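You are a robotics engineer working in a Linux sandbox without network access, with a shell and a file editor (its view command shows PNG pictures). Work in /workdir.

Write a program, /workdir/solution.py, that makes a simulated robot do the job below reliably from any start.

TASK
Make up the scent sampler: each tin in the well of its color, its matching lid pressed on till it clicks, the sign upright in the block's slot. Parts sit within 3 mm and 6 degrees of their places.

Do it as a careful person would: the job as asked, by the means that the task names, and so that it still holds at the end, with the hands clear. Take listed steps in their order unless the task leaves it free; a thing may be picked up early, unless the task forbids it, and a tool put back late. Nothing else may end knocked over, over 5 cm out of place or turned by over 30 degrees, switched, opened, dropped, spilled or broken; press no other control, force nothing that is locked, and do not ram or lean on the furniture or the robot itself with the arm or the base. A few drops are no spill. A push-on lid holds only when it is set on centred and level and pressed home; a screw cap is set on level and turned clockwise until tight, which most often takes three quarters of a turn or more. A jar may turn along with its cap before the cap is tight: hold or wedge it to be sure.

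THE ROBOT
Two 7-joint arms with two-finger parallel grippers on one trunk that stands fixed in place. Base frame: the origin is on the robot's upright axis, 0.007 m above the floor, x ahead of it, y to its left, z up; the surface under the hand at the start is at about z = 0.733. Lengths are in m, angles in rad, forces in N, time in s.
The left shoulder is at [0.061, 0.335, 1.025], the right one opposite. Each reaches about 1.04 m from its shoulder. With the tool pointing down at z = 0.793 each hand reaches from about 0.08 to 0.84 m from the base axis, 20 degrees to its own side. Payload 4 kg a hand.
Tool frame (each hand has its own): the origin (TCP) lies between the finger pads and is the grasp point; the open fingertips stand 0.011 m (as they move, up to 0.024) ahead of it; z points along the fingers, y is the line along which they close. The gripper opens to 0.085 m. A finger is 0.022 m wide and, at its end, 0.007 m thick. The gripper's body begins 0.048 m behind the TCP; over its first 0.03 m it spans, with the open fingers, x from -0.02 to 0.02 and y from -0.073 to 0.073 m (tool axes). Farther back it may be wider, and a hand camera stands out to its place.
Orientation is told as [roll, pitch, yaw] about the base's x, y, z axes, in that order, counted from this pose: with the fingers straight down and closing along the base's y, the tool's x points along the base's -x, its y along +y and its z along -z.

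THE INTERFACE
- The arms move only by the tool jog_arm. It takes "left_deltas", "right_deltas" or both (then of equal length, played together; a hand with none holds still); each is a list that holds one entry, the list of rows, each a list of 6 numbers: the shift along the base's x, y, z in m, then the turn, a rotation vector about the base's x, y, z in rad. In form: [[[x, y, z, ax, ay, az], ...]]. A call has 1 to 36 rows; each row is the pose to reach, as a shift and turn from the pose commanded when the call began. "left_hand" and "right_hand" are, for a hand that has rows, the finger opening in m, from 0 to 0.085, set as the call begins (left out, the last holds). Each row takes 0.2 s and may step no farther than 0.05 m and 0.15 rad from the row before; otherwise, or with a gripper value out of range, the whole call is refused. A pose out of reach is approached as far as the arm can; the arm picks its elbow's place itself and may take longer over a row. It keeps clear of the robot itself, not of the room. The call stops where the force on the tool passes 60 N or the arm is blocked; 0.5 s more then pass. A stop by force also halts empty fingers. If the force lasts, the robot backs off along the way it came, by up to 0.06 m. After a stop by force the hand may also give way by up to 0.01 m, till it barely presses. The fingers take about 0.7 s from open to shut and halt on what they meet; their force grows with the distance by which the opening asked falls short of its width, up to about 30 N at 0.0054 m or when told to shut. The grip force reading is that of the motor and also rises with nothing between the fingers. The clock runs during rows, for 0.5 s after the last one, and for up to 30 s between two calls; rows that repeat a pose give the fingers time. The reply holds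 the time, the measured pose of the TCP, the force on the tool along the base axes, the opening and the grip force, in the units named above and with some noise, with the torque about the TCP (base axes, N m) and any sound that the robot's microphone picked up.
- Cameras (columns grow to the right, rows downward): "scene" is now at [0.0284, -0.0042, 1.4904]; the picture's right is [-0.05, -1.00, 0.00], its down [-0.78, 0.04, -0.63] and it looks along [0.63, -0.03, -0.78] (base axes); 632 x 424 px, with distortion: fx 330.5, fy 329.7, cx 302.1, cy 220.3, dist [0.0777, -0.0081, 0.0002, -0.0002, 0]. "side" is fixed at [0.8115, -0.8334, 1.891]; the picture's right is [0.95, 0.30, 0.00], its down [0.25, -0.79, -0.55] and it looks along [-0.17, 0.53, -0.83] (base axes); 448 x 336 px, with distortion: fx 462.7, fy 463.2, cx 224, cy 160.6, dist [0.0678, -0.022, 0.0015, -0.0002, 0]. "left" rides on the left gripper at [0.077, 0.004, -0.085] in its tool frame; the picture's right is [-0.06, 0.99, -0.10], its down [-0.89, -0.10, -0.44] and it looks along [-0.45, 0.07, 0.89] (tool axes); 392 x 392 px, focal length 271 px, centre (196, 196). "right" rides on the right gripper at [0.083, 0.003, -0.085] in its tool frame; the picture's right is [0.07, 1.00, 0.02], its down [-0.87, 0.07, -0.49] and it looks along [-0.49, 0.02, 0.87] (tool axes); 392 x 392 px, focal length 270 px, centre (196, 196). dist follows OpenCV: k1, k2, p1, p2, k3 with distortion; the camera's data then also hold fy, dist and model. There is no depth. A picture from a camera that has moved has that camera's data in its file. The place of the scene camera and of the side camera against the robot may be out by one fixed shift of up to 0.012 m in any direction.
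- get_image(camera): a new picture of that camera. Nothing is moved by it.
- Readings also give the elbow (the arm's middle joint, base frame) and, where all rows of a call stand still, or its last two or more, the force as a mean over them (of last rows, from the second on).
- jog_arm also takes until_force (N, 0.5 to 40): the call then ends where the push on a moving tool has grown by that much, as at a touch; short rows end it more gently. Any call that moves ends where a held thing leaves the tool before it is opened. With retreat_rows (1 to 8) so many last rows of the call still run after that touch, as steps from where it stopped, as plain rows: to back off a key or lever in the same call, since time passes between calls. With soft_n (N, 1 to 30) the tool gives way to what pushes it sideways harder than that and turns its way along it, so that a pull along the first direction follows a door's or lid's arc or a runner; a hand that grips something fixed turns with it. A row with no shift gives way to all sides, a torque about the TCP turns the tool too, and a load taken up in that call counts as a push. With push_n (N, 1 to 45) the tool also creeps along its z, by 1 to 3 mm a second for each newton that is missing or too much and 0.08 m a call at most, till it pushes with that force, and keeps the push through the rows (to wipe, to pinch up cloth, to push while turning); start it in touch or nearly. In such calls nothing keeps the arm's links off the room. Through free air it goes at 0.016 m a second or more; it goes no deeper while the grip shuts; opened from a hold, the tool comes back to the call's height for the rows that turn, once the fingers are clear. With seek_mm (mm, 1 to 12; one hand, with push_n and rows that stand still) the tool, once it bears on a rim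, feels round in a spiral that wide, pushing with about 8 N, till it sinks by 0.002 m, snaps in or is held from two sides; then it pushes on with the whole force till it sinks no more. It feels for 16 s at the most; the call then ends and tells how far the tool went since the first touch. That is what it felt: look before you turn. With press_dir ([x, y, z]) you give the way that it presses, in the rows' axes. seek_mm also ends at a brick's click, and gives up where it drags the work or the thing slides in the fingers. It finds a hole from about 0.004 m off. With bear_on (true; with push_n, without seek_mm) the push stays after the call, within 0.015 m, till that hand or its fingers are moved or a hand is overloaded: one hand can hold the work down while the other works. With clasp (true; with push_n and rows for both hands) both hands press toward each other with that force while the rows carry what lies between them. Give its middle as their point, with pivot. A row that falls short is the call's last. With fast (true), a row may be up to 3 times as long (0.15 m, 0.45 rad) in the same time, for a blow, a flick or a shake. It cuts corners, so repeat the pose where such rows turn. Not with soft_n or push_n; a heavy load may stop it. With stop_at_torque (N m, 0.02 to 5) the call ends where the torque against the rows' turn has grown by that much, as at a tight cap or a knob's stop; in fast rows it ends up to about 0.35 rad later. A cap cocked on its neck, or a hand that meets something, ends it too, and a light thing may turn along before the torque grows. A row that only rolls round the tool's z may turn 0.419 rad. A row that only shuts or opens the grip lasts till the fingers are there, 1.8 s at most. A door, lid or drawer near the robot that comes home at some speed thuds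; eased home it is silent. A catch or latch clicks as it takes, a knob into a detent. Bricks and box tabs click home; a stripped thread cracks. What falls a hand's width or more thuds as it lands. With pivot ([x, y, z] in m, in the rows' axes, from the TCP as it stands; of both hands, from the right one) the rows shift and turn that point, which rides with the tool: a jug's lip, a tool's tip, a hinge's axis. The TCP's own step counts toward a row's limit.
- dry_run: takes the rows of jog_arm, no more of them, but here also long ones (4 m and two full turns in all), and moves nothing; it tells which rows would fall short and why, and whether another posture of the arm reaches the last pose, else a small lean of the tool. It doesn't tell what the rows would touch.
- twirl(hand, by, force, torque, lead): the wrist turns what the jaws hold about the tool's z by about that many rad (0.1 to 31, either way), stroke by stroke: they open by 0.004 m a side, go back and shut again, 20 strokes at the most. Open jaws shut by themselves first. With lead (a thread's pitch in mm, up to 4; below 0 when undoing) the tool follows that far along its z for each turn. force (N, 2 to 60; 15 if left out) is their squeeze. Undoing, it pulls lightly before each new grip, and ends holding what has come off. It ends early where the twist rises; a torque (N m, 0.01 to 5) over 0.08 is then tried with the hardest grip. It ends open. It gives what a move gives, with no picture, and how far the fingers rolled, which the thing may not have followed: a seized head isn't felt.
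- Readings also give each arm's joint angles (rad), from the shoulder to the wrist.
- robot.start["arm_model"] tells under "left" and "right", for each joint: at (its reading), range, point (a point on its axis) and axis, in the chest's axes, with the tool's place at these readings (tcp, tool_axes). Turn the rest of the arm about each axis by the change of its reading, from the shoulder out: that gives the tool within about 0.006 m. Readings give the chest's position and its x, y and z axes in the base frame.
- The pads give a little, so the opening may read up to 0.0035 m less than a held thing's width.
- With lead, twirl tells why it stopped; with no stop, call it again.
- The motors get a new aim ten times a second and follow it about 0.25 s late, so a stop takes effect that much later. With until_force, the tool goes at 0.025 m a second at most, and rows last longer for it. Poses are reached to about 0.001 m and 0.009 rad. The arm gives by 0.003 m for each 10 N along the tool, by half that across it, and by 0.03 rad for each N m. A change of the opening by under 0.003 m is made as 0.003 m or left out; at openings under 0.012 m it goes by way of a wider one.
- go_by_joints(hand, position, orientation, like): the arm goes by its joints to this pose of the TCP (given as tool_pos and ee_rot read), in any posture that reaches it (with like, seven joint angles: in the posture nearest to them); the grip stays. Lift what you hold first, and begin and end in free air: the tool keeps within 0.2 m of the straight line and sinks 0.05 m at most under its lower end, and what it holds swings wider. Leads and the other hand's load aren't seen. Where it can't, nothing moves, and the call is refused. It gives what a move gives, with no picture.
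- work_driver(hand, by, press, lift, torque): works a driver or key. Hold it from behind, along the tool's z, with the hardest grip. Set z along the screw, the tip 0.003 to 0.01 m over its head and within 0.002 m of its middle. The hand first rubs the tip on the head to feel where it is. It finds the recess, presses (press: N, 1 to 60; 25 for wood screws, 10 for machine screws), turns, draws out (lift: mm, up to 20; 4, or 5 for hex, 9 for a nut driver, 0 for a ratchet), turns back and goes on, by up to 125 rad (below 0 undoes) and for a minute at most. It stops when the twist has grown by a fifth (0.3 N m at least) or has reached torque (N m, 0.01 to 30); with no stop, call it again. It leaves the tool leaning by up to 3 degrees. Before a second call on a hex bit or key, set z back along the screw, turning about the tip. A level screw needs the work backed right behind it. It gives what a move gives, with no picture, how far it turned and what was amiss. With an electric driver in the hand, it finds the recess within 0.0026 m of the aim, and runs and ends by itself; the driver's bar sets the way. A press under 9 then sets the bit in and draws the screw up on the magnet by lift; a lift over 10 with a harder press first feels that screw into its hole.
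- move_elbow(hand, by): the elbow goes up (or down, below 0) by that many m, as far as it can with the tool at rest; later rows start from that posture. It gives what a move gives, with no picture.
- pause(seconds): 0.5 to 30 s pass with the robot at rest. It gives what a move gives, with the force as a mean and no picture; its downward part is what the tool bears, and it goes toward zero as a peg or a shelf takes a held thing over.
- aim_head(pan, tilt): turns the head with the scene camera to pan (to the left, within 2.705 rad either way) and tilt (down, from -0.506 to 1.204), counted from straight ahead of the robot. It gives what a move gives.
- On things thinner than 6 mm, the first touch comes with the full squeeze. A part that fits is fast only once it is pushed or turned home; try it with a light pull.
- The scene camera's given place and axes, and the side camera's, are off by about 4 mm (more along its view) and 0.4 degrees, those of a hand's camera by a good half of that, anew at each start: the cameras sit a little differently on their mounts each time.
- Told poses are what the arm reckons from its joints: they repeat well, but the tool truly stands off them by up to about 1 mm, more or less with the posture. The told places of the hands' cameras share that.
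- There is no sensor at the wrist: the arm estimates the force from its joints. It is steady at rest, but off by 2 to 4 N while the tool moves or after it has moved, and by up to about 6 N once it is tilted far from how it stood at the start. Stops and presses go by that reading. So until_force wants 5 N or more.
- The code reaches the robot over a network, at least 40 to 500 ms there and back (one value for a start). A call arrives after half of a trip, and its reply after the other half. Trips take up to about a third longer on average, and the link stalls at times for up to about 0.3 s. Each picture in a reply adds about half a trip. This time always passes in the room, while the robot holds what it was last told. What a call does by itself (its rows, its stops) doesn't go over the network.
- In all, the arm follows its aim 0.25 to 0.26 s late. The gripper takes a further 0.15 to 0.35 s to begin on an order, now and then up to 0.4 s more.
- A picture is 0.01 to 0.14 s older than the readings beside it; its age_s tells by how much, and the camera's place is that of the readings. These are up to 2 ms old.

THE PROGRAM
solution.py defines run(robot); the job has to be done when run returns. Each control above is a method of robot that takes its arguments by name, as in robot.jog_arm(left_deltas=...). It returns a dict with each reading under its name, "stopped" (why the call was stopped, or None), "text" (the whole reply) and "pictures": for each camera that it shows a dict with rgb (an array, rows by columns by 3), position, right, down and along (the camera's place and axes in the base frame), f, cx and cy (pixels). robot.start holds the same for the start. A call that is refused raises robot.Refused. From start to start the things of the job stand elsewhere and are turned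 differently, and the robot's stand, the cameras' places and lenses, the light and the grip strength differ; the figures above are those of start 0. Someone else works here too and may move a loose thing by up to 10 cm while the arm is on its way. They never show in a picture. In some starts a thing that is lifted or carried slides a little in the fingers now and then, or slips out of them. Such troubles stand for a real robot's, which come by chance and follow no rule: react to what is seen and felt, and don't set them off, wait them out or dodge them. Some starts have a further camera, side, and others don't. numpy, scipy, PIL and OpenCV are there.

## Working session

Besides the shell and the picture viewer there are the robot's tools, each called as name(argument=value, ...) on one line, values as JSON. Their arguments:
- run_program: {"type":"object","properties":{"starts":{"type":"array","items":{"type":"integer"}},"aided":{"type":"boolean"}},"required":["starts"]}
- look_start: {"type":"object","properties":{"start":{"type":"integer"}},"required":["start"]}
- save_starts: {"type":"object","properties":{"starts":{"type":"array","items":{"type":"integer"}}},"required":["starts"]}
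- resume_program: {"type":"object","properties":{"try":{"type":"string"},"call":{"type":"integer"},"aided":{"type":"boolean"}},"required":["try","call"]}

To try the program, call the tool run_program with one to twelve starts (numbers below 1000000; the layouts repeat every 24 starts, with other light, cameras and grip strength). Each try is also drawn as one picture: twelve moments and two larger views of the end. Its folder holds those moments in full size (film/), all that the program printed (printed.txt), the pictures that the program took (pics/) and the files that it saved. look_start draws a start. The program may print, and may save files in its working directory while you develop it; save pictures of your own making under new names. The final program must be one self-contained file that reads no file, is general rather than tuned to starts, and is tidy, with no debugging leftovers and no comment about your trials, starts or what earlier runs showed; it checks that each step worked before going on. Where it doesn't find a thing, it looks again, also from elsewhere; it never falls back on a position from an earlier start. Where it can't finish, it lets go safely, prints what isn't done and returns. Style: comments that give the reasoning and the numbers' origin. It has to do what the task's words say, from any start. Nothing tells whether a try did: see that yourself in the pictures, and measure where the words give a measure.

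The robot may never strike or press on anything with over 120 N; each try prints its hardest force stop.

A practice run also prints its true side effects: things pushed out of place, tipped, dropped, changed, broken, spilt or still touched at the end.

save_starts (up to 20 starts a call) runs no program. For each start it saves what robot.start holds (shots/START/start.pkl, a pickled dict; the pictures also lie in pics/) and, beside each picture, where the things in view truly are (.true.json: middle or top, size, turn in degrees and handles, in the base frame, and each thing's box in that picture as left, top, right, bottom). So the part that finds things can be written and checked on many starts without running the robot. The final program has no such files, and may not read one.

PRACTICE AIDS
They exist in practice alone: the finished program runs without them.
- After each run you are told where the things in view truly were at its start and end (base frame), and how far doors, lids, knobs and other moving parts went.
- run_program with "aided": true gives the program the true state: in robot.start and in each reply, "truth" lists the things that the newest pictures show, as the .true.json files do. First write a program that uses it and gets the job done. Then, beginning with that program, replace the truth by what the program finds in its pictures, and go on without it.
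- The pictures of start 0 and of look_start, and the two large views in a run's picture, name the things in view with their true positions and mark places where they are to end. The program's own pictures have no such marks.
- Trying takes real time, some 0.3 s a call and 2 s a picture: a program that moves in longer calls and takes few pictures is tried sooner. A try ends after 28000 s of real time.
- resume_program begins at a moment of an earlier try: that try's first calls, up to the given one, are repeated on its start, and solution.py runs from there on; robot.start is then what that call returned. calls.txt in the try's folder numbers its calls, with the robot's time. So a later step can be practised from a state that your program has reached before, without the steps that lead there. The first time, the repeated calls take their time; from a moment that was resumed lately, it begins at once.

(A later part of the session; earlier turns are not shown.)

```bash
cd /workdir && cat src/d_bench.py src/e_plan.py
```

```text
# --------------------------------------------------------------------------- what is known

class Bench:
    """The table's height, the kit's scale, where each thing is and which parts are in place."""

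    def __init__(self):
        self.table, self.scale, self.measured = TABLE, 1.0, False
        self.things, self.done = {}, set()
        self.wells = ["paint"] * 5  # their colours, once they are read
        self.overview, self.head_shift = None, np.zeros(3)

    def hull(self, thing):
        return self.things[thing](self.scale * body(thing.kind))

    def cloud(self, *but):
        return np.vstack([np.zeros((0, 3))] + [pose(part_points(thing.kind, self.scale))
                                               for thing, pose in self.things.items() if thing not in but])

    def thickness(self, part):
        return self.scale * (SIGN[1] if part == THE_SIGN else 2 * RADIUS[part.kind])

    def opening(self, part):
        """Room for 7 mm on either side; for the sign, also for its leaning or the hand's."""
        return 0.06 if part == THE_SIGN else self.thickness(part) + 0.014

    def seat(self, part):
        """Where a part belongs."""
        if part == THE_SIGN:
            place = np.array([0, SLOT_Y, BLOCK[2] - SINK["sign"]])
        else:
            place = well(self.wells.index(part.colour))
            place += UP * (HEIGHT["tin"] - SINK["lid"]) * (part.kind == "lid")
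        return self.things[THE_BLOCK] @ Pose(self.scale * place)

    def is_seated(self, part):
        """Whether a part was last seen down in its seat; a lid rests 2 mm high until it is pressed.
        Beyond 2 degrees the sign topples against the slot's side."""
        offset = self.seat(part).inverse() @ self.things[part]
        high, tilt = (0.003, 0.03) if part == THE_SIGN else (0.006, 0.1)
        return np.hypot(*offset.p[:2]) < 0.003 and offset.p[2] < high and offset.tilt < tilt

    def free_spot(self, near, *but):
        """A bare place on the table that both hands reach with ease."""
        spots = lattice(np.arange(0.36, 0.57, 0.02), np.arange(-0.2, 0.21, 0.02), self.table)
        room = np.minimum(cKDTree(self.cloud(*but)[:, :2]).query(spots[:, :2])[0], 0.09)
        bare = self.overview.sample("pale", self.overview.project(spots[:, None] + ring(0.08, 0, 12)))
        return spots[np.argmax(20 * room + bare.mean(1) - np.linalg.norm(spots - near, axis=1))]

    def search(self, view, thing, places):
        """Find a big thing among these places: its pose and the kit's scale, or None."""
        scales = (self.scale,) if self.measured or thing != THE_BLOCK else (0.94, 1, 1.06)
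        score, pose, scale = search(view, probes_of(thing.kind, self.wells), places, scales)
        dbg("SEARCH", thing.kind, pose.p, pose.yaw, score)
        return (pose, scale) if score > 0.8 else None

    def survey(self, picture):
        """Take in the head camera's picture; gives the things that it shows."""
        view = View(picture, camera_pose(picture).shifted(self.head_shift), table_white(picture["rgb"]))
        places = lattice(np.arange(0.25, 1.05, 0.012), np.arange(-0.7, 0.7, 0.012), self.table)
        self.overview, seen = view, {}
        if found := self.search(view, THE_BLOCK, places):
            doubt = (0.01, 0.01, 0, 0, 0, 0.03, 0 if self.measured else 0.03)
            seen[THE_BLOCK], self.scale, _ = fit(view, block_shapes(self.wells), *found, doubt, (4, 3, 2))
            view.hide(seen[THE_BLOCK](self.scale * body("block")), 0)
        if found := self.search(view, THE_LEAFLET, places):
            doubt = (0.02, 0.02, 0, 0, 0, 0.1, 0)
            seen[THE_LEAFLET] = fit(view, LEAFLET_SHAPES, *found, doubt, (5, 3, 2))[0]
            view.hide(seen[THE_LEAFLET](self.scale * PRINT), 0)
        for part in self.done:
            view.hide(self.hull(part))
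        if found := self.search(view, THE_REST, places):
            seen[THE_REST], seen[THE_SIGN] = found[0], found[0].shifted(UP * REST_FLOOR * self.scale)
            for thing in (THE_REST, THE_SIGN):
                view.hide(seen[thing](self.scale * body(thing.kind)), 0)
        for colour in COLOURS:
            kinds = [kind for kind in RADIUS if Thing(kind, colour) not in self.done]
            seen.update(spot_parts(view, colour, kinds, self.table, self.scale))
        for thing, pose in seen.items():  # within a centimetre, a hand's camera knew better
            if thing not in self.things or np.linalg.norm(pose.p - self.things[thing].p) > 0.01:
                self.things[thing] = pose
        return seen

    def measure(self, view):
        """From a hand's picture of the whole block: the scale, the wells' colours, and by how much
        the head camera is out.  False if it doesn't show them clearly."""
        rough, rough_scale = self.things[THE_BLOCK], self.scale
        if not (found := self.search(view, THE_BLOCK, self.places_in(view))):
            return False
        block, scale, share = fit(view, block_shapes(self.wells), *found,
                                  (0.005, 0.005, 0, 0, 0.005, 0.03, 0.03), (10, 5, 3, 3, 2))
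        floors = view.project(block(scale * np.array([well(i) + ring(0.01, 0, 8) for i in range(5)])))
        wells = [max(COLOURS, key=lambda colour: view.sample(colour, floor).mean()) for floor in floors]
        dbg("MEASURE", block.p, block.yaw, scale, share, wells, rough.p, rough_scale)
        if share < 0.7 or len(set(wells)) < 5:
            return False
        self.scale, self.wells, self.measured = scale, wells, True
        if np.linalg.norm((block.p - rough.p)[:2]) < 0.035:  # more than that, and it has been moved
            def corrected(point):
                return block.p + (point - rough.p) * scale / rough_scale
            self.head_shift = corrected(self.overview.camera.p) - self.overview.camera.p
            self.things = {}
            self.survey(self.overview.picture)
        self.things[THE_BLOCK] = Pose(block.p, turn(yaw=block.yaw))
        return True

    def places_in(self, view):
        middle = view.point_at(np.array(view.hidden.shape[::-1]) / 2, self.table)
        return around(middle, 0.2, 0.01)

    def fit_block(self, view, near=None):
        """Measure the block anew; False if it isn't there.  What is in place moves with it."""
        view, near = view.copy(), near or self.things[THE_BLOCK]
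        carried_along = near @ self.things[THE_BLOCK].inverse()
        for part in self.done:
            view.hide(carried_along(self.hull(part)), 3)
        block, _, share = fit(view, block_shapes(self.wells), Pose(np.r_[near.p[:2], self.table], near.R),
                              self.scale, (0.003, 0.003, 0.001, 0, 0, 0.01, 0))
        dbg("BLOCK", (block.p - near.p) * 1e3, (block.yaw - near.yaw) * 1e3, share)
        if share > 0.55:
            self.things[THE_BLOCK] = block
            self.things.update({part: self.seat(part) for part in self.done})
        return share > 0.55

    def fit_rest(self, view, near):
        """Measure the sign in its rest; False if it isn't there."""
        if near.inverse()(view.camera.p)[0] > 0:  # it reads the same from behind: use the nearer end
            near = near @ Pose(np.zeros(3), turn(yaw=np.pi))
        rest, _, share = fit(view, REST_SHAPES, near, self.scale, (0.006, 0.006, 0, 0, 0, 0.1, 0), (24, 8, 3, 2))
        sign = fit_sign(view, rest.shifted(UP * REST_FLOOR * self.scale), self.scale, 0.002, 0.004)
        dbg("REST", rest.p, rest.yaw, share)
        if share < 0.25 or not sign:
            return False
        self.things.update({THE_REST: rest, THE_SIGN: self.leaning(sign, rest)})
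        return True

    def leaning(self, sign, slot):
        """Where the sign's top shows well off its slot, its foot is still in there and it leans."""
        off = -sign.inverse()(slot.p)[1]
        return sign if abs(off) < 0.004 else sign @ nudge(np.array([0, -off, 0, -off / SIGN[2] / self.scale, 0, 0]))

    def locate(self, view, thing):
        """Look for a thing anywhere in a hand's picture; True if it is there."""
        if THE_LEAFLET in self.things:
            view.hide(self.things[THE_LEAFLET](self.scale * PRINT))
        if thing == THE_BLOCK:
            if self.measured and self.fit_block(view):
                return True
            found = self.search(view, thing, self.places_in(view))
            if found and not self.measured:
                self.things[thing], self.scale = found
            return bool(found) and (not self.measured or self.fit_block(view, found[0]))
        if thing == THE_SIGN:  # pale on pale it is hard to find, but its dark rest is not
            view.hide(self.hull(THE_BLOCK))
            if THE_REST in self.things and self.fit_rest(view, self.things[THE_REST]):
                return True
            found = self.search(view, THE_REST, self.places_in(view))
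            return bool(found) and self.fit_rest(view, found[0])
        for other, pose in self.things.items():  # its neighbours, for the fingers to pass them
            if other.kind in RADIUS and other != thing and other not in self.done:
                share, pose = fit_part(view, other, pose, self.scale, (0.005, 0.005, 0, 0, 0, 0, 0))
                if share > 0.55:
                    self.things[other] = pose
        likely = [pose for pose in (self.things.get(thing), self.seat(thing)) if pose]
        masked = self.without_look_alikes(view, thing)
        if pose := locate_part(view, masked, thing, likely, self.table, self.scale):
            self.things[thing] = pose
        return bool(pose)

    def without_look_alikes(self, view, part):
        """The view with what else has a part's colour masked: its label, its well and its mate."""
        view, index, block = view.copy(), self.wells.index(part.colour), self.things[THE_BLOCK]
        view.hide(block(self.scale * box((*LABEL, 0), label(index))), 4)
        view.hide(block(self.scale * (well(index) + ring(RADIUS["tin"], 0, 24))), 4)
        if (mate := Thing("lid" if part.kind == "tin" else "tin", part.colour)) in self.things:
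            view.hide(self.hull(mate), 4)
        return view


# ---------------------------------------------------------------------------------- planning

@dataclass
class Plan:
    part: Thing
    hand: Hand
    hold: Pose  # of the hand, in the part's frame
    source: Pose  # of the part, as it is taken
    target: Pose  # and as it is set down
    final: bool  # whether that is its seat, or only a better place to take it from


def holds(kind, scale):
    """Ways to hold a part: the hand's pose in its frame, pitched about the line of the jaws.
    A tin or lid may also be held from its underside, should it have fallen on its head."""
    if kind == "sign":  # with the pads' whole length, which still keeps them 9 mm above the lids
        return [Pose(np.array([along, 0, 0.047 * scale + 0.016]), turn(0, pitch)).backed(0.008)
                for pitch in np.radians([0, 10, -10, 20, 30]) for along in (0, 0.02, -0.02)]
    found, reach, steepest = [], tip_reach(2 * RADIUS[kind] * scale), {"tin": 90, "lid": 60}[kind]
    for pitch in np.radians(sorted(np.r_[5, -5, -steepest:steepest + 1:10], key=abs)):
        gentle = abs(pitch) < 0.75
        if kind == "tin":  # high enough for the fingertips to stay 5 mm off the block
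            middle = Pose(UP * scale * (0.028 if gentle else 0.02), turn(0, pitch))
            found.append(middle.backed(reach - scale * 0.0105))
        else:  # the pads' lower corner, of 4 mm radius, 1.5 mm off the table
            corner = np.array([0.007 * np.sign(pitch), 0, 0])
            found.append(Pose(corner * gentle + UP * 0.0055, turn(0, pitch)) @ Pose(UP * (reach - 0.004) - corner))
    return found + [Pose(UP * HEIGHT[kind] * scale, turn(pitch=np.pi)) @ hold for hold in found]


def stances(kind, pose, most_lean):
    """Poses that are as good as this one, with their costs.  Tins and lids are round.  The sign
    reads the same from behind, and may lean in a slot (degrees), which lends the arm some reach."""
    if kind != "sign":
        return [(0, pose @ Pose(np.zeros(3), turn(yaw=a))) for a in np.radians(np.arange(0, 360, 15))]
    return [(12 * abs(lean), pose @ Pose(np.zeros(3), turn(lean, 0, flip)))
            for lean in np.radians(np.arange(-most_lean, most_lean + 1)) for flip in (0, np.pi)]


def resting_stances(kind, spot, scale):
    """Ways to leave a tin or lid on the table.  From up to 30 degrees it drops back on its foot;
    one that can't be righted in one go is left on its side."""
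    found = []
    for tip, yaw in product(np.radians([0, 15, -15, 30, -30, 90, -90]), np.radians(np.arange(0, 360, 20))):
        R = turn(0, tip, yaw)
        middle = Pose(spot + UP * scale * middle_height(kind, R), R)
        found.append((6 * abs(tip), middle.backed(-scale * HEIGHT[kind] / 2)))
    return found


def way_out(part, pose):
    """The line along which a part is reached for and lifted: the sign has to follow its slot."""
    return pose.R[:, 2] if part == THE_SIGN else UP


def way_in(plan, target, scale):
    """The hand's poses from above a seat to beyond its floor.  The slot is just 1.6 mm longer than the
    sign, and a corner that catches only turns the sign in the fingers.  So one corner dips in first
    and is brought against its end of the slot; the other then clears its own end."""
    sink = SINK[plan.part.kind] * scale
    steps = [(0, sink + 0.012, 0), (0, -0.012, 0)]  # a corner's shift outward, its height, its dip
    if plan.part == THE_SIGN:
        steps[:1] = [(-0.003, 0.038, 0.08), (-0.003, sink / 2, 0.08), (0.0015, sink / 2, 0.08),
                     (0.0015, sink / 2, 0), (0, sink / 3, 0)]
    corner = np.array([SIGN[0] * scale / 2, 0, 0])
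    ways = [[target @ Pose(end * corner + (end * outward, 0, height), turn(0, end * dip))
             @ Pose(-end * corner) @ plan.hold for outward, height, dip in steps] for end in (-1, 1)]
    return max(ways, key=lambda way: plan.hand.slack(way[0]))


def best_stance(bench, part, hand, hold, choices, cloud, most_tilt):
    """Of the part's poses, the one at which this hold is easiest: (cost, pose).  A hand that is
    upright, well within reach, 12 mm clear of everything and need not turn costs nothing."""
    boxes, best = hand_boxes(bench.opening(part)), (np.inf, None)
    lift = 0.05 if part == THE_SIGN else 0.04
    cloud = cloud[np.linalg.norm(cloud - choices[0][1].p, axis=1) < 0.35]
    for cost, stance in sorted(choices, key=lambda choice: choice[0]):
        pose = stance @ hold
        under = -pose.angles[1]  # pitched this way, the camera hangs below the hand
        cost += 2 * pose.tilt + max(under, 0) + 0.05 * abs(hand.unwrapped(pose) - hand.yaw)
        if (cost >= best[0] or pose.tilt > most_tilt or under > 0.62
                or lowest(pose, boxes) < bench.table + 0.001):
            continue
        slack = min(hand.slack(pose), hand.slack(pose.shifted(lift * way_out(part, stance))))
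        if slack >= 0:
            cost += 40 * max(0.008 - slack, 0) + 6 * max(1 - clearance(pose, boxes, cloud) / 0.012, 0) ** 2
            best = min(best, (cost, stance), key=lambda b: b[0])
    return best


def make_plan(bench, part, handicaps):
    """The easiest way to bring a part to its seat, or else to where it can be taken better.
    `handicaps` is what it costs to use each hand."""
    cloud, at = bench.cloud(part), bench.things[part]
    sources, seats = stances(part.kind, at, 14), stances(part.kind, bench.seat(part), 3)
    seats = [(3 * cost, pose) for cost, pose in seats]
    rests = part != THE_SIGN and resting_stances(part.kind, bench.free_spot(at.p, part), bench.scale)
    least, plan = np.inf, None
    for hold, hand in product(holds(part.kind, bench.scale), handicaps):
        taking, source = best_stance(bench, part, hand, hold, sources, cloud, 1.06)
        taking += handicaps[hand] + 15 * abs(hold.p[0]) * (part == THE_SIGN)
        for detour, targets, most_tilt in ((0, seats, 0.56), (4, rests, 1.06)):
            if targets and taking + detour < least:
                leaving, target = best_stance(bench, part, hand, hold, targets, cloud, most_tilt)
                if taking + detour + leaving < least:
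                    least = taking + detour + leaving
                    plan = Plan(part, hand, hold, source, target, final=not detour)
    if not plan:
        raise Trouble(f"neither hand can bring {part} to its place")
    dbg("PLAN", str(part), plan.hand.side, round(least, 2), np.degrees((plan.source @ plan.hold).angles).round(), np.degrees((plan.target @ plan.hold).angles).round(), plan.final)
    return plan


def route(hand, goal, boxes, cloud, table):
    """Stops on the way to a pose: up, across and down.  The lowest crossing passes 2 cm over a
    lidded tin in the block.  Where the sign or the leaflet is in the way, or the reach is short,
    the hand goes higher, or comes in toward the shoulder to turn there."""
    def gap(pose):
        return clearance(pose, boxes, cloud[np.linalg.norm(cloud - pose.p, axis=1) < 0.35])

    wanted = min(0.02, gap(hand.aim), gap(goal)) - 0.002
    least_slack = min(0, hand.slack(hand.aim), hand.slack(goal)) - 0.004
    routes, direct = [], [(0, 0)] * bool(np.linalg.norm(goal.p - hand.aim.p) < 0.03)
    for tuck, height in [*direct, *product((0, 0.06, 0.14), (0.075, 0.125, 0.18))]:
        up, over = (hand.within_reach(q.shifted(UP * max(table + height - lowest(q, boxes), 0)))
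                    for q in (hand.aim, goal))
        inner = [hand.within_reach(Pose(q.p, turn(yaw=q.angles[2])), tuck) for q in (up, over) if tuck]
        stops = [hand.aim, up, *inner, over, goal]
        poses = [q for a, b in zip(stops, stops[1:]) for q in hand.sweep(a, b, 0.015)]
        if min(map(hand.slack, poses)) >= least_slack:
            routes.append((min(map(gap, poses)), stops[1:]))
            if routes[-1][0] >= wanted:
                return stops[1:]
    room, stops = max(routes, key=lambda r: r[0], default=(0, None))
    dbg("TIGHT ROUTE", room, wanted, len(routes))
    if room < 0.004:
        raise Trouble(f"the {hand.side} hand has no clear way")
    return stops
```

```bash
cd /workdir && cat src/f_job.py; cat tmp/x_drop.py
```

```text
# ----------------------------------------------------------------------------------- the job

class Job:
    """One hand works at a time; the other waits beside the robot."""

    def __init__(self, robot):
        self.robot, self.bench = robot, Bench()
        self.hands = [Hand(robot, side) for side in ("left", "right")]
        self.hand = None  # the one that is out
        self.carried = None  # the plan of the part that it holds
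        self.mishaps = Counter()  # by part and hand

    # Getting about

    def travel(self, goal, opening=None):
        hand, bench, plan = self.hand, self.bench, self.carried
        middles, halves = hand_boxes(hand.width if opening is None else max(opening, hand.width))
        if plan:  # the part counts as a box round it
            corners = plan.hold.inverse()(bench.scale * body(plan.part.kind))
            middles = np.vstack([middles, (corners.max(0) + corners.min(0)) / 2])
            halves = np.vstack([halves, np.ptp(corners, axis=0) / 2])
        stops = route(hand, goal, (middles, halves), bench.cloud(plan and plan.part), bench.table)
        for i, stop in enumerate(stops):
            if stop is goal or not (stop.close_to(hand.aim) or stop.close_to(goal)):
                hand.move(stop, opening=opening if i else None)
                self.check_grip()

    def check_grip(self):
        """The pads may give by 3.5 mm on a tin or lid; half the sign's thickness tells it from air."""
        if self.carried:
            part, thickness = self.carried.part, self.bench.thickness(self.carried.part)
            if abs(self.hand.width - thickness) > min(0.004, thickness / 2):
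                self.carried = None
                raise Trouble(f"{part} is not in the fingers")

    def home(self, hand):
        """Beside the robot, out of the head camera's view and of the other arm's way."""
        return Pose(np.array([0.32, 0.68 * np.sign(hand.shoulder[1]), self.bench.table + 0.22]),
                    turn(yaw=np.pi))

    def park(self):
        if self.hand:
            self.travel(self.home(self.hand))
        self.hand = None

    def use(self, hand):
        """Bring a hand out.  The first time, it calibrates its camera over a bare place."""
        if hand is not self.hand:
            self.park()
            self.hand = hand
        if not hand.mount:
            spot, best = self.bench.free_spot(hand.aim.p) + UP * 0.06, (0.65, None, None)
            for yaw in np.radians([180, 125, 235]):
                if best[0] < 0.8:
                    self.travel(hand.within_reach(Pose(spot, turn(yaw=yaw)) @ Pose(np.array([-0.04, 0, 0]))),
                                opening=0.085)
                    best = max(best, hand.calibration(), key=lambda found: found[0])
            _, hand.mount, hand.white = best
        if not hand.mount:
            raise Trouble(f"the {hand.side} camera doesn't show the fingers clearly")

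    def upright_over(self, point, back):
        """An upright hand as near as it gets to `back` behind a point, turned as little as need be."""
        hand = self.hand
        wishes = [Pose(point, turn(yaw=yaw)) @ Pose(np.array([-back, 0, 0]))
                  for yaw in np.radians(np.arange(0, 360, 30))]
        wishes = [q for q in wishes if hand.slack(hand.within_reach(q)) > -0.001]
        return hand.within_reach(min(wishes, key=lambda q: (
            np.linalg.norm(hand.within_reach(q).p - q.p) + 0.01 * abs(hand.unwrapped(q) - hand.yaw))))

    # Looking

    def look(self):
        view, pose = self.hand.look()
        if plan := self.carried:
            view.hide((pose @ plan.hold.inverse())(self.bench.scale * body(plan.part.kind)), 3)
        return self.hand.hide_fingers(view, pose)

    def look_down_on(self, point):
        """From 0.2 m up the picture spans 0.4 m, and its middle lies 0.07 m ahead of the fingers."""
        self.travel(self.upright_over(np.r_[point[:2], self.bench.table + 0.2], 0.07),
                    opening=None if self.carried else 0.085)
        return self.look()

    def survey(self):
        self.park()
        return self.bench.survey(self.robot.get_image(camera="scene")["pictures"]["scene"])

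    def nearest_hand(self, point):
        return min(self.hands, key=lambda hand: np.linalg.norm(hand.shoulder - point))

    def find(self, thing):
        """Look for a thing that isn't where it was: from higher up, from the head, and then with
        the hands over the whole table."""
        bench = self.bench
        dbg("FIND", str(thing))
        if self.hand and self.hand.mount and thing in bench.things:
            if bench.locate(self.look_down_on(bench.things[thing].p), thing):
                return
        if not self.carried:
            if thing in self.survey():
                return
            for point in lattice((0.45, 0.75), (0.4, 0.13, -0.13, -0.4), bench.table):
                self.use(self.nearest_hand(point))
                if bench.locate(self.look_down_on(point), thing):
                    return
        raise Trouble(f"{thing} is nowhere to be seen")

    def get_bearings(self):
        """Survey the table, feel its height, and measure the block from close by."""
        bench = self.bench
        self.find(THE_BLOCK)
        self.use(hand := self.nearest_hand(bench.things[THE_BLOCK].p))
        self.travel(self.upright_over(bench.free_spot(hand.aim.p) + UP * 0.05, 0), opening=0.055)
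        if not hand.push(0.06, 8, step=0.002):
            raise Trouble("the fingers don't meet the table")
        bench.table = hand.pose.p[2] - tip_reach(hand.width)
        dbg("TABLE", bench.table)
        viewpoints = bench.things[THE_BLOCK]([(0, 0, 0), (0.03, -0.05, 0), (-0.03, -0.1, 0)])
        if not any(bench.measure(self.look_down_on(point)) for point in viewpoints):
            raise Trouble("the block's wells can't be made out")

    # Taking and leaving

    def plan_for(self, part):
        """Changing hands takes time, but is worth it after a mishap."""
        return make_plan(self.bench, part, {
            hand: 0.3 * (hand is not self.hand) + 0.5 * self.mishaps[part, hand] ** 2
            for hand in self.hands})

    def approach(self, part):
        """Hover over a part till two pictures in a row agree on it: somebody may be moving it."""
        bench, sighted = self.bench, False
        if part not in bench.things or bench.things[part].tilt > 0.6:
            self.find(part)
        for _ in range(6):
            plan, before = self.plan_for(part), bench.things[part]
            self.use(plan.hand)
            self.travel((plan.source @ plan.hold).shifted(0.055 * way_out(part, plan.source)),
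                        opening=bench.opening(part))
            if not bench.locate(self.look(), part):
                self.find(part)
                continue
            moved = bench.things[part].p - before.p
            dbg("SEEN", str(part), moved * 1e3, np.degrees(bench.things[part].tilt), err(part, bench.things[part]))
            if sighted and np.linalg.norm(moved) < 0.003:
                plan.source = plan.source.shifted(moved)
                return plan
            sighted = True
        raise Trouble(f"{part} doesn't stay put")

    def grasp(self, plan):
        hand, pose = self.hand, plan.source @ plan.hold
        if hand.move(pose, step=0.005, touch=8) and hand.pose.p[2] > pose.p[2] + 0.003:
            raise Trouble(f"the fingers met something on the way down to {plan.part}")
        hand.grip(0)
        self.carried = plan
        self.check_grip()

    def release(self):
        hand, plan, self.carried = self.hand, self.carried, None
        left = self.bench.things[plan.part] = hand.pose @ plan.hold.inverse()
        if plan.part == THE_SIGN and self.sign_in_slot():
            # Jaws that open wide set the sign rocking till it topples against the slot's side.  So
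            # they only loosen by their least step, and slide off its top right over its foot.
            hand.grip(hand.width + 0.0032)
            if hand.read("finger_force") < 5:
                hand.move(hand.aim.shifted(0.05 * (2 * UP - left.R[:, 2])), step=0.003)
                hand.grip(self.bench.opening(THE_SIGN))
                return
        hand.grip(self.bench.opening(plan.part))
        self.rise()

    def rise(self):
        self.hand.move(self.hand.within_reach(self.hand.aim.shifted(UP * 0.045)), step=0.015)

    def set_down(self, target):
        """Lower the carried part till it bears on something, and let go."""
        pose = target @ self.carried.hold
        self.travel(self.hand.within_reach(pose.shifted(0.03 * way_out(self.carried.part, target))))
        self.hand.move(pose, step=0.003, touch=7) or self.hand.push(0.012, 7)
        self.release()

    def sight_seat(self, plan):
        """Hold the part near its seat and measure both in one picture, so that what is left of the
        camera's error cancels and a slide in the fingers shows.  Gives the part's pose to aim for."""
        bench, hand, part = self.bench, self.hand, plan.part
        stance = bench.seat(part).inverse() @ plan.target
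        # A tin or lid is held away from the camera, so that it hides neither seat nor label.
        aside, above = {"tin": (0.04, 0.061), "lid": (0.035, 0.045), "sign": (0, 0.045)}[part.kind]
        for found_anew in (False, True):
            self.travel(hand.within_reach(
                bench.seat(part) @ stance @ Pose(np.array([aside, 0, above])) @ plan.hold))
            view, pose = hand.look()
            held = self.see_held(view, part, pose @ plan.hold.inverse())
            plan.hold = held.inverse() @ pose
            hand.hide_fingers(view, pose).hide(held(bench.scale * body(part.kind)), 3)
            if bench.fit_block(view) or found_anew:
                break
            self.find(THE_BLOCK)  # its labels are out of sight, or it has been moved
        plan.target = bench.seat(part) @ stance
        return plan.target.shifted(self.play_of_tin(view, part.colour) if part.kind == "lid" else 0)

    def see_held(self, view, part, expected):
        """The jaws centre a part between them, but it may have slid along the pads."""
        if part == THE_SIGN:
            share, held = 1, fit_sign(view, expected, self.bench.scale, 0.003, 0.001) or expected
        else:
            share, held = fit_part(view, part, expected, self.bench.scale, (0.004, 0.001, 0.005, 0, 0, 0, 0))
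        dbg("HELD", str(part), (expected.inverse() @ held).p * 1e3, share, err(part, held))
        if share < 0.38:
            raise Trouble(f"{part} sits askew in the fingers")
        return held

    def play_of_tin(self, view, colour):
        """How far a tin stands off the middle of its well, which leaves it a millimetre."""
        bench, tin = self.bench, Thing("tin", colour)
        share, pose = fit_part(view, tin, bench.seat(tin), bench.scale, (0.002, 0.002, 0.0005, 0, 0, 0, 0))
        dbg("PLAY", (pose.p - bench.seat(tin).p) * 1e3, share, err(tin, pose))
        if share < 0.3:
            bench.done.discard(tin)
            raise Trouble(f"{tin} is no longer in its well")
        return pose.p - bench.seat(tin).p

    def seat(self, plan):
        """Lower the part into its seat.  One that stops on the rim is lifted and aimed anew, then
        a little to each side: the chamfers take up about 1.5 mm."""
        hand, sink = self.hand, SINK[plan.part.kind] * self.bench.scale
        for aside in 0.0012 * np.array([(0, 0), (0, 0), (1, 0), (-1, 0), (0, 1), (0, -1)]):
            target = self.sight_seat(plan) @ Pose(np.r_[aside, 0])
            above, *way = way_in(plan, target, self.bench.scale)
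            self.travel(above)
            hand.clicked = False
            any(hand.move(pose, step=0.0015, touch=10) for pose in way)
            short = hand.pose.p[2] - (target @ plan.hold).p[2]
            dbg("SEAT", str(plan.part), (hand.pose.p - (target @ plan.hold).p) * 1e3)
            self.check_grip()
            if short < sink / 2:
                if short > 0.004:  # it is in, but rubs
                    hand.push(0.012, 16)
                return self.release()
            hand.move(hand.aim.shifted(UP * 0.015))
            if plan.part == THE_SIGN:
                self.feel_foot(plan)
        raise Trouble(f"{plan.part} doesn't go into its place")

    def feel_foot(self, plan):
        """The camera looks down on the sign's edge, and can't tell how far it has slid down in the
        fingers.  Standing it on the block, between the slot and the lids, tells that."""
        bench, hand = self.bench, self.hand
        beside = bench.things[THE_BLOCK].R @ (0, -0.01, SINK["sign"] * bench.scale)
        pose = plan.target.shifted(beside) @ plan.hold
        self.travel(hand.within_reach(pose.shifted(UP * 0.035)))
        if hand.push(0.05, 7):
            plan.hold = plan.hold.shifted(UP * (hand.pose.p[2] - pose.p[2]))
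        dbg("FOOT", (hand.pose.p - pose.p) * 1e3)
        hand.move(hand.aim.shifted(UP * 0.01))

    def inspect(self, part):
        """Look how a part sits that the hand has just let go of."""
        bench, view = self.bench, self.look()
        bench.fit_block(view)
        seen = self.see_sign(view) if part == THE_SIGN else bench.locate(view, part)
        dbg("SITS", str(part), seen, (bench.seat(part).inverse() @ bench.things[part]).p * 1e3, np.degrees(bench.things[part].tilt), err(part, bench.things[part]))
        if not (seen and bench.is_seated(part)):
            raise Trouble(f"{part} doesn't sit right")

    def see_sign(self, view):
        """From straight above, the sign's top shows whether it leans.  From a little to the side, it
        shows how high it stands, that is whether an end has stayed up on the block."""
        bench, hand = self.bench, self.hand
        seat = bench.seat(THE_SIGN)
        seat = seat @ Pose(np.zeros(3), turn(yaw=np.pi * (seat.R[:, 0] @ hand.aim.R[:, 0] < 0)))
        self.travel(hand.within_reach(hand.aim.shifted(bench.seat(THE_SIGN).R[:, 1] * -0.022)))
        side_view, sign = self.look(), seat
        for _ in range(2):
            if not (sign := fit_sign(view, sign, bench.scale, 0.001, 0.007)):
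                return False
            sign = fit(side_view, SIGN_TOP, sign, bench.scale, (0, 0, 0.005, 0, 0.05, 0, 0), (5, 3, 2))[0]
        bench.things[THE_SIGN] = bench.leaning(sign, seat)
        return True

    def press(self, plan):
        """Press a lid home with the shut fingertips.  It clicks at 15 to 25 N and is then fast where
        it is, so the push has to go on well beyond that."""
        hand, bench = self.hand, self.bench
        R = (plan.target @ plan.hold).R
        tip = R @ (0.007 * np.sign(round(-R[2, 0], 2)), 0, 0.004 - tip_reach(0)) - 0.004 * UP
        pose = Pose(bench.seat(plan.part)(UP * HEIGHT["lid"] * bench.scale) - tip, R)
        hand.grip(0)
        hand.move(pose.shifted(UP * 0.007), step=0.01)
        for force in (33, 40, 40):
            hand.push(0.04, force, step=0.0012)
            if hand.clicked:
                break
        proud = hand.pose.p[2] - pose.p[2]
        self.rise()
        dbg("PRESSED", str(plan.part), proud * 1e3, hand.clicked)
        if not hand.clicked or proud > 0.005:
            raise Trouble(f"{plan.part} doesn't click home")
        hand.clicked = False

    def straighten_sign(self):
        """The slot lets the sign lean by 7 degrees.  Shutting the fingers on it right over the slot
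        stands it on its foot again; an end that is up on the block drops in when drawn off it."""
        bench = self.bench
        askew, bench.things[THE_SIGN] = bench.things[THE_SIGN], bench.seat(THE_SIGN)
        plan = self.plan_for(THE_SIGN)
        stance = bench.seat(THE_SIGN).inverse() @ plan.target
        self.use(hand := plan.hand)
        self.travel(hand.within_reach(plan.target.backed(0.05) @ plan.hold), opening=0.06)
        if not bench.fit_block(self.look()):
            self.find(THE_BLOCK)
            raise Trouble("the block has moved")
        plan.source = bench.seat(THE_SIGN) @ stance
        self.grasp(plan)
        if abs(askew.R[2, 0]) > 0.05:
            downhill = -np.sign(askew.R[2, 0]) * unit(askew.R[:, 0] * (1, 1, 0))
            hand.move(hand.aim.shifted(0.01 * downhill), step=0.002, touch=8)
        else:
            hand.push(0.005, 6, step=0.001)
        self.release()

    def bring(self, part):
        """Bring one part to its place, if need be by way of a better place to take it from."""
        if part == THE_SIGN and self.sign_in_slot():
            self.straighten_sign()
        else:
            for _ in range(4):
                plan = self.approach(part)
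                if self.bench.is_seated(part):
                    break
                self.grasp(plan)
                self.hand.move(self.hand.aim.shifted(0.035 * way_out(part, plan.source)), step=0.007)
                self.check_grip()
                if plan.final:
                    self.seat(plan)
                    break
                self.set_down(plan.target)
        self.inspect(part)
        if part.kind == "lid":
            self.press(plan)
        self.bench.done.add(part)

    def sign_in_slot(self):
        at = self.bench.things.get(THE_SIGN)
        return at is not None and np.linalg.norm(at.p - self.bench.seat(THE_SIGN).p) < 0.025

    def back_off(self):
        """After trouble: put back what is still held, free the fingers and rise."""
        if self.carried and self.hand.width > self.bench.thickness(self.carried.part) * 0.85:
            self.set_down(self.carried.source)
        elif self.hand:
            self.carried = None
            if self.hand.read("finger_force") > 15 and self.hand.width > 0.001:
                self.hand.grip(self.hand.width + 0.014)
            if self.hand.aim.p[2] < self.bench.table + 0.13:
                self.rise()

    def attempt(self, step, *arguments):
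        try:
            step(*arguments)
            return True
        except (Trouble, self.robot.Refused) as trouble:
            print(f"Trouble: {trouble}")
            return False

    def recover(self):
        any(self.attempt(self.back_off) for _ in range(3))

    def work(self):
        """All tins, then all lids, then the sign, with six goes at each.  Gives what is left undone."""
        done = self.bench.done
        parts = [Thing(kind, colour) for kind in RADIUS for colour in COLOURS] + [THE_SIGN]
        for hand in self.hands:  # they start with the last joint near an end: turn off it first
            self.attempt(hand.move, Pose(hand.aim.p, turn(yaw=np.pi / 2 * (1 if hand.yaw < np.pi else -1))))
            self.attempt(hand.move, self.home(hand))
        for _ in range(3):
            if self.attempt(self.get_bearings):
                break
            self.recover()
        goes = Counter()
        while self.bench.measured and not self.carried:
            ready = [part for part in parts if part not in done and goes[part] < 6
                     and (part.kind != "lid" or Thing("tin", part.colour) in done)]
            if not ready:
                break
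            goes[ready[0]] += 1
            if not self.attempt(self.bring, ready[0]):
                self.mishaps[ready[0], self.hand] += 1
                self.recover()
        self.attempt(self.park)
        return [part for part in parts if part not in done]


def run(robot):
    undone = Job(robot).work()
    print("Not in place: " + ", ".join(map(str, undone)) if undone else "The sampler is made up.")

KINDS = ("tin", "lid"); CHANCE = 0.6
_move, _init = Hand.move, Job.__init__
def _i(self, robot):
    global JOB, RNG, DROPPED
    _init(self, robot); JOB = self; RNG = np.random.default_rng(int(robot.start['left_tool_pos'][0] * 1e4)); DROPPED = set()
def _m(self, goal, step=0.045, opening=None, touch=None):
    plan = JOB.carried
    if plan and plan.part.kind in KINDS and plan.part not in DROPPED and np.linalg.norm((goal.p - self.aim.p)[:2]) > 0.08:
        DROPPED.add(plan.part)
        if RNG.random() < CHANCE:
            poses = self.sweep(self.aim, goal, step); k = RNG.integers(len(poses))
            _move(self, poses[k])
            try: _move(self, poses[min(k + 2, len(poses) - 1)], opening=self.width + 0.006)
            except Trouble: pass
            _move(self, self.aim, opening=0); self.robot.pause(seconds=1); self.robot.get_image(camera="scene")
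            t = TRUTH[{'tin': f'{plan.part.colour} tin candle', 'lid': f'{plan.part.colour} tin lid', 'sign': 'sampler sign'}[plan.part.kind]]
            rel = JOB.bench.things[THE_BLOCK].inverse()(t['centre']) * 1e3
            raise Trouble(f"DROP {plan.part} {k}/{len(poses)} at {rel.round().astype(int).tolist()} tilt {t['tilt']}")
    return _move(self, goal, step, opening, touch)
Hand.move, Job.__init__ = _m, _i
```

```bash
cd /workdir && sed -i 's/CHANCE = 0.6/CHANCE = 0.4/' tmp/x_drop.py && ./build.sh tmp/x_drop.py && rm -rf tmp/v6 && cp -r src tmp/v6 && cat brief.py tr.sh src/z_debug.py
```

```text
1619 solution.py
import sys,re,glob,numpy as np
V=lambda l:[np.array(eval(x)) for x in re.findall(r'\[[^\]]*\]',l)]
for d in sorted(glob.glob('runs/'+sys.argv[1]+'*')):
    out=[]; pic='-'; n={}
    for l in open(d+'/trace.txt'):
        l=l.rstrip(); t=l.split()[0] if l.split() else ''
        if ' PIC ' in l: pic=l.split()[2]
        bad=False
        if t=='PADS': bad=float(l.split()[-1])<0.8
        elif t=='SEAT': bad=V(l)[0][2]>4
        elif t in('SEEN','HELD','SITS'):
            v=V(l); bad=(len(v)>1 and np.abs(v[1][:2]).max()>2.5) or np.abs(v[0]).max()>{'SEEN':14,'HELD':2.5,'SITS':3.5}[t]
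        elif t=='BLOCK': bad=float(l.split()[-1])<0.75 or np.abs(V(l)[0]).max()>3.5
        elif t=='PRESSED': bad=float(l.split()[-2])>2 or 'False' in l
        elif t=='PLAN': bad='False' in l
        elif t in('PRINT','FIND','FOOT','TIGHT','Traceback'): bad='made up' not in l and pic!='-'
        if bad: out.append(f'  p{pic} '+re.sub(r'(\.\d)\d+(?=[,\]])',r'\1',l)[:150])
    print(d[5:],'pics',pic); print('\n'.join(out[:int(sys.argv[2]) if len(sys.argv)>2 else 14]))
#!/bin/bash
# tr.sh run_start [pattern]: trace without jog lines
f=$(ls -d runs/$1 | tail -1)/trace.txt
awk '/ PIC /{p=$3; next} /^  #/{next} {print "p" p, $0}' $f | cut -c1-190 | grep -E "${2:-.}"


# ---- development wrapper (not part of the final program)
import pickle as _pk, time as _tm, traceback as _tb, builtins as _bi
_run = run
_out = None
TRUTH = {}
def dbg(*a):
    _bi.print(*[np.round(x, 3).tolist() if isinstance(x, (np.ndarray, float, np.floating)) else x for x in a], file=_out, flush=True)
def print(*a):
    _bi.print(*a); dbg('PRINT', *a)
def err(part, pose):
    t = TRUTH.get({'tin': f'{part.colour} tin candle', 'lid': f'{part.colour} tin lid', 'sign': 'sampler sign'}[part.kind])
    return '' if not t else f"ERR {np.round((pose(UP * t['size'][2] / 2) - t['centre']) * 1e3, 1).tolist()} tilt {t['tilt']}"
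class _Spy:
    def __init__(s, r):
        s.r = r; s.start = r.start; s.Refused = r.Refused; s.log = []; s.last = r.start; s.n = 0
        for t in r.start.get('truth') or []: TRUTH[t['name']] = t
        if 'left' not in r.start['pictures']:
            s.start = {**r.start, **r.pause(seconds=1)}
            s.start['pictures'] = {c: r.get_image(camera=c)['pictures'][c] for c in ('left', 'right')}
    def __getattr__(s, name):
        def call(**k):
            rep = getattr(s.r, name)(**k); s.n += 1
            for t in rep.get('truth') or []:
                TRUTH[t['name']] = t
            if 'left_tool_pos' in rep: s.last = rep
            if name == 'get_image':
                tag = '<'.join(f.name for f in _tb.extract_stack()[-5:-1][::-1])
                c = k['camera']; p = dict(rep['pictures'][c]); p['rgb'] = cv2.imencode('.png', p['rgb'])[1]
                s.log.append(dict(tag=tag, cam=c, pic=p, state={a: v for a, v in s.last.items() if a not in ('pictures', 'truth', 'text', 'arm_model')}, T=dict(TRUTH), fresh=[t['name'] for t in rep.get('truth') or []]))
                dbg(f'  #{s.n} PIC {len(s.log)-1} {c} {tag}')
            elif name == 'jog_arm':
                for h in ('left', 'right'):
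                    if h + '_deltas' in k:
                        ex = [x[:200].replace("the force on the tool changed by as much as was asked; the commanded pose now lies on the row's line, as far along as the tool got", 'touch') for x in rep['text'].split('\n') if not x.startswith(('left_', 'right_', 't:', 'chest', 'head')) and 'allow a turn' not in x]
                        dbg(f'  #{s.n}', h[0], rep['t'], len(k[h + '_deltas'][0]), {a: round(v, 4) if isinstance(v, float) else v for a, v in k.items() if 'deltas' not in a} or '', rep[h + '_tool_pos'], rep[h + '_ee_rot'], 'F', rep[h + '_ft_force'], 'w', rep[h + '_width'], rep[h + '_finger_force'], 'j', np.round(rep[h + '_joint angles'], 1)[[2, 3, 6]], *ex)
            else: dbg(f'  #{s.n}', name, rep['text'][-150:].replace('\n', ' '))
            return rep
        return call
def run(robot):
    global _out
    _out = open('trace.txt', 'w'); spy = _Spy(robot); t0 = _tm.process_time()
    try: _run(spy)
    except BaseException:
        dbg(_tb.format_exc()); raise
    finally:
        dbg('CPU', _tm.process_time() - t0); _pk.dump(spy.log, open('log.pkl', 'wb'))
```

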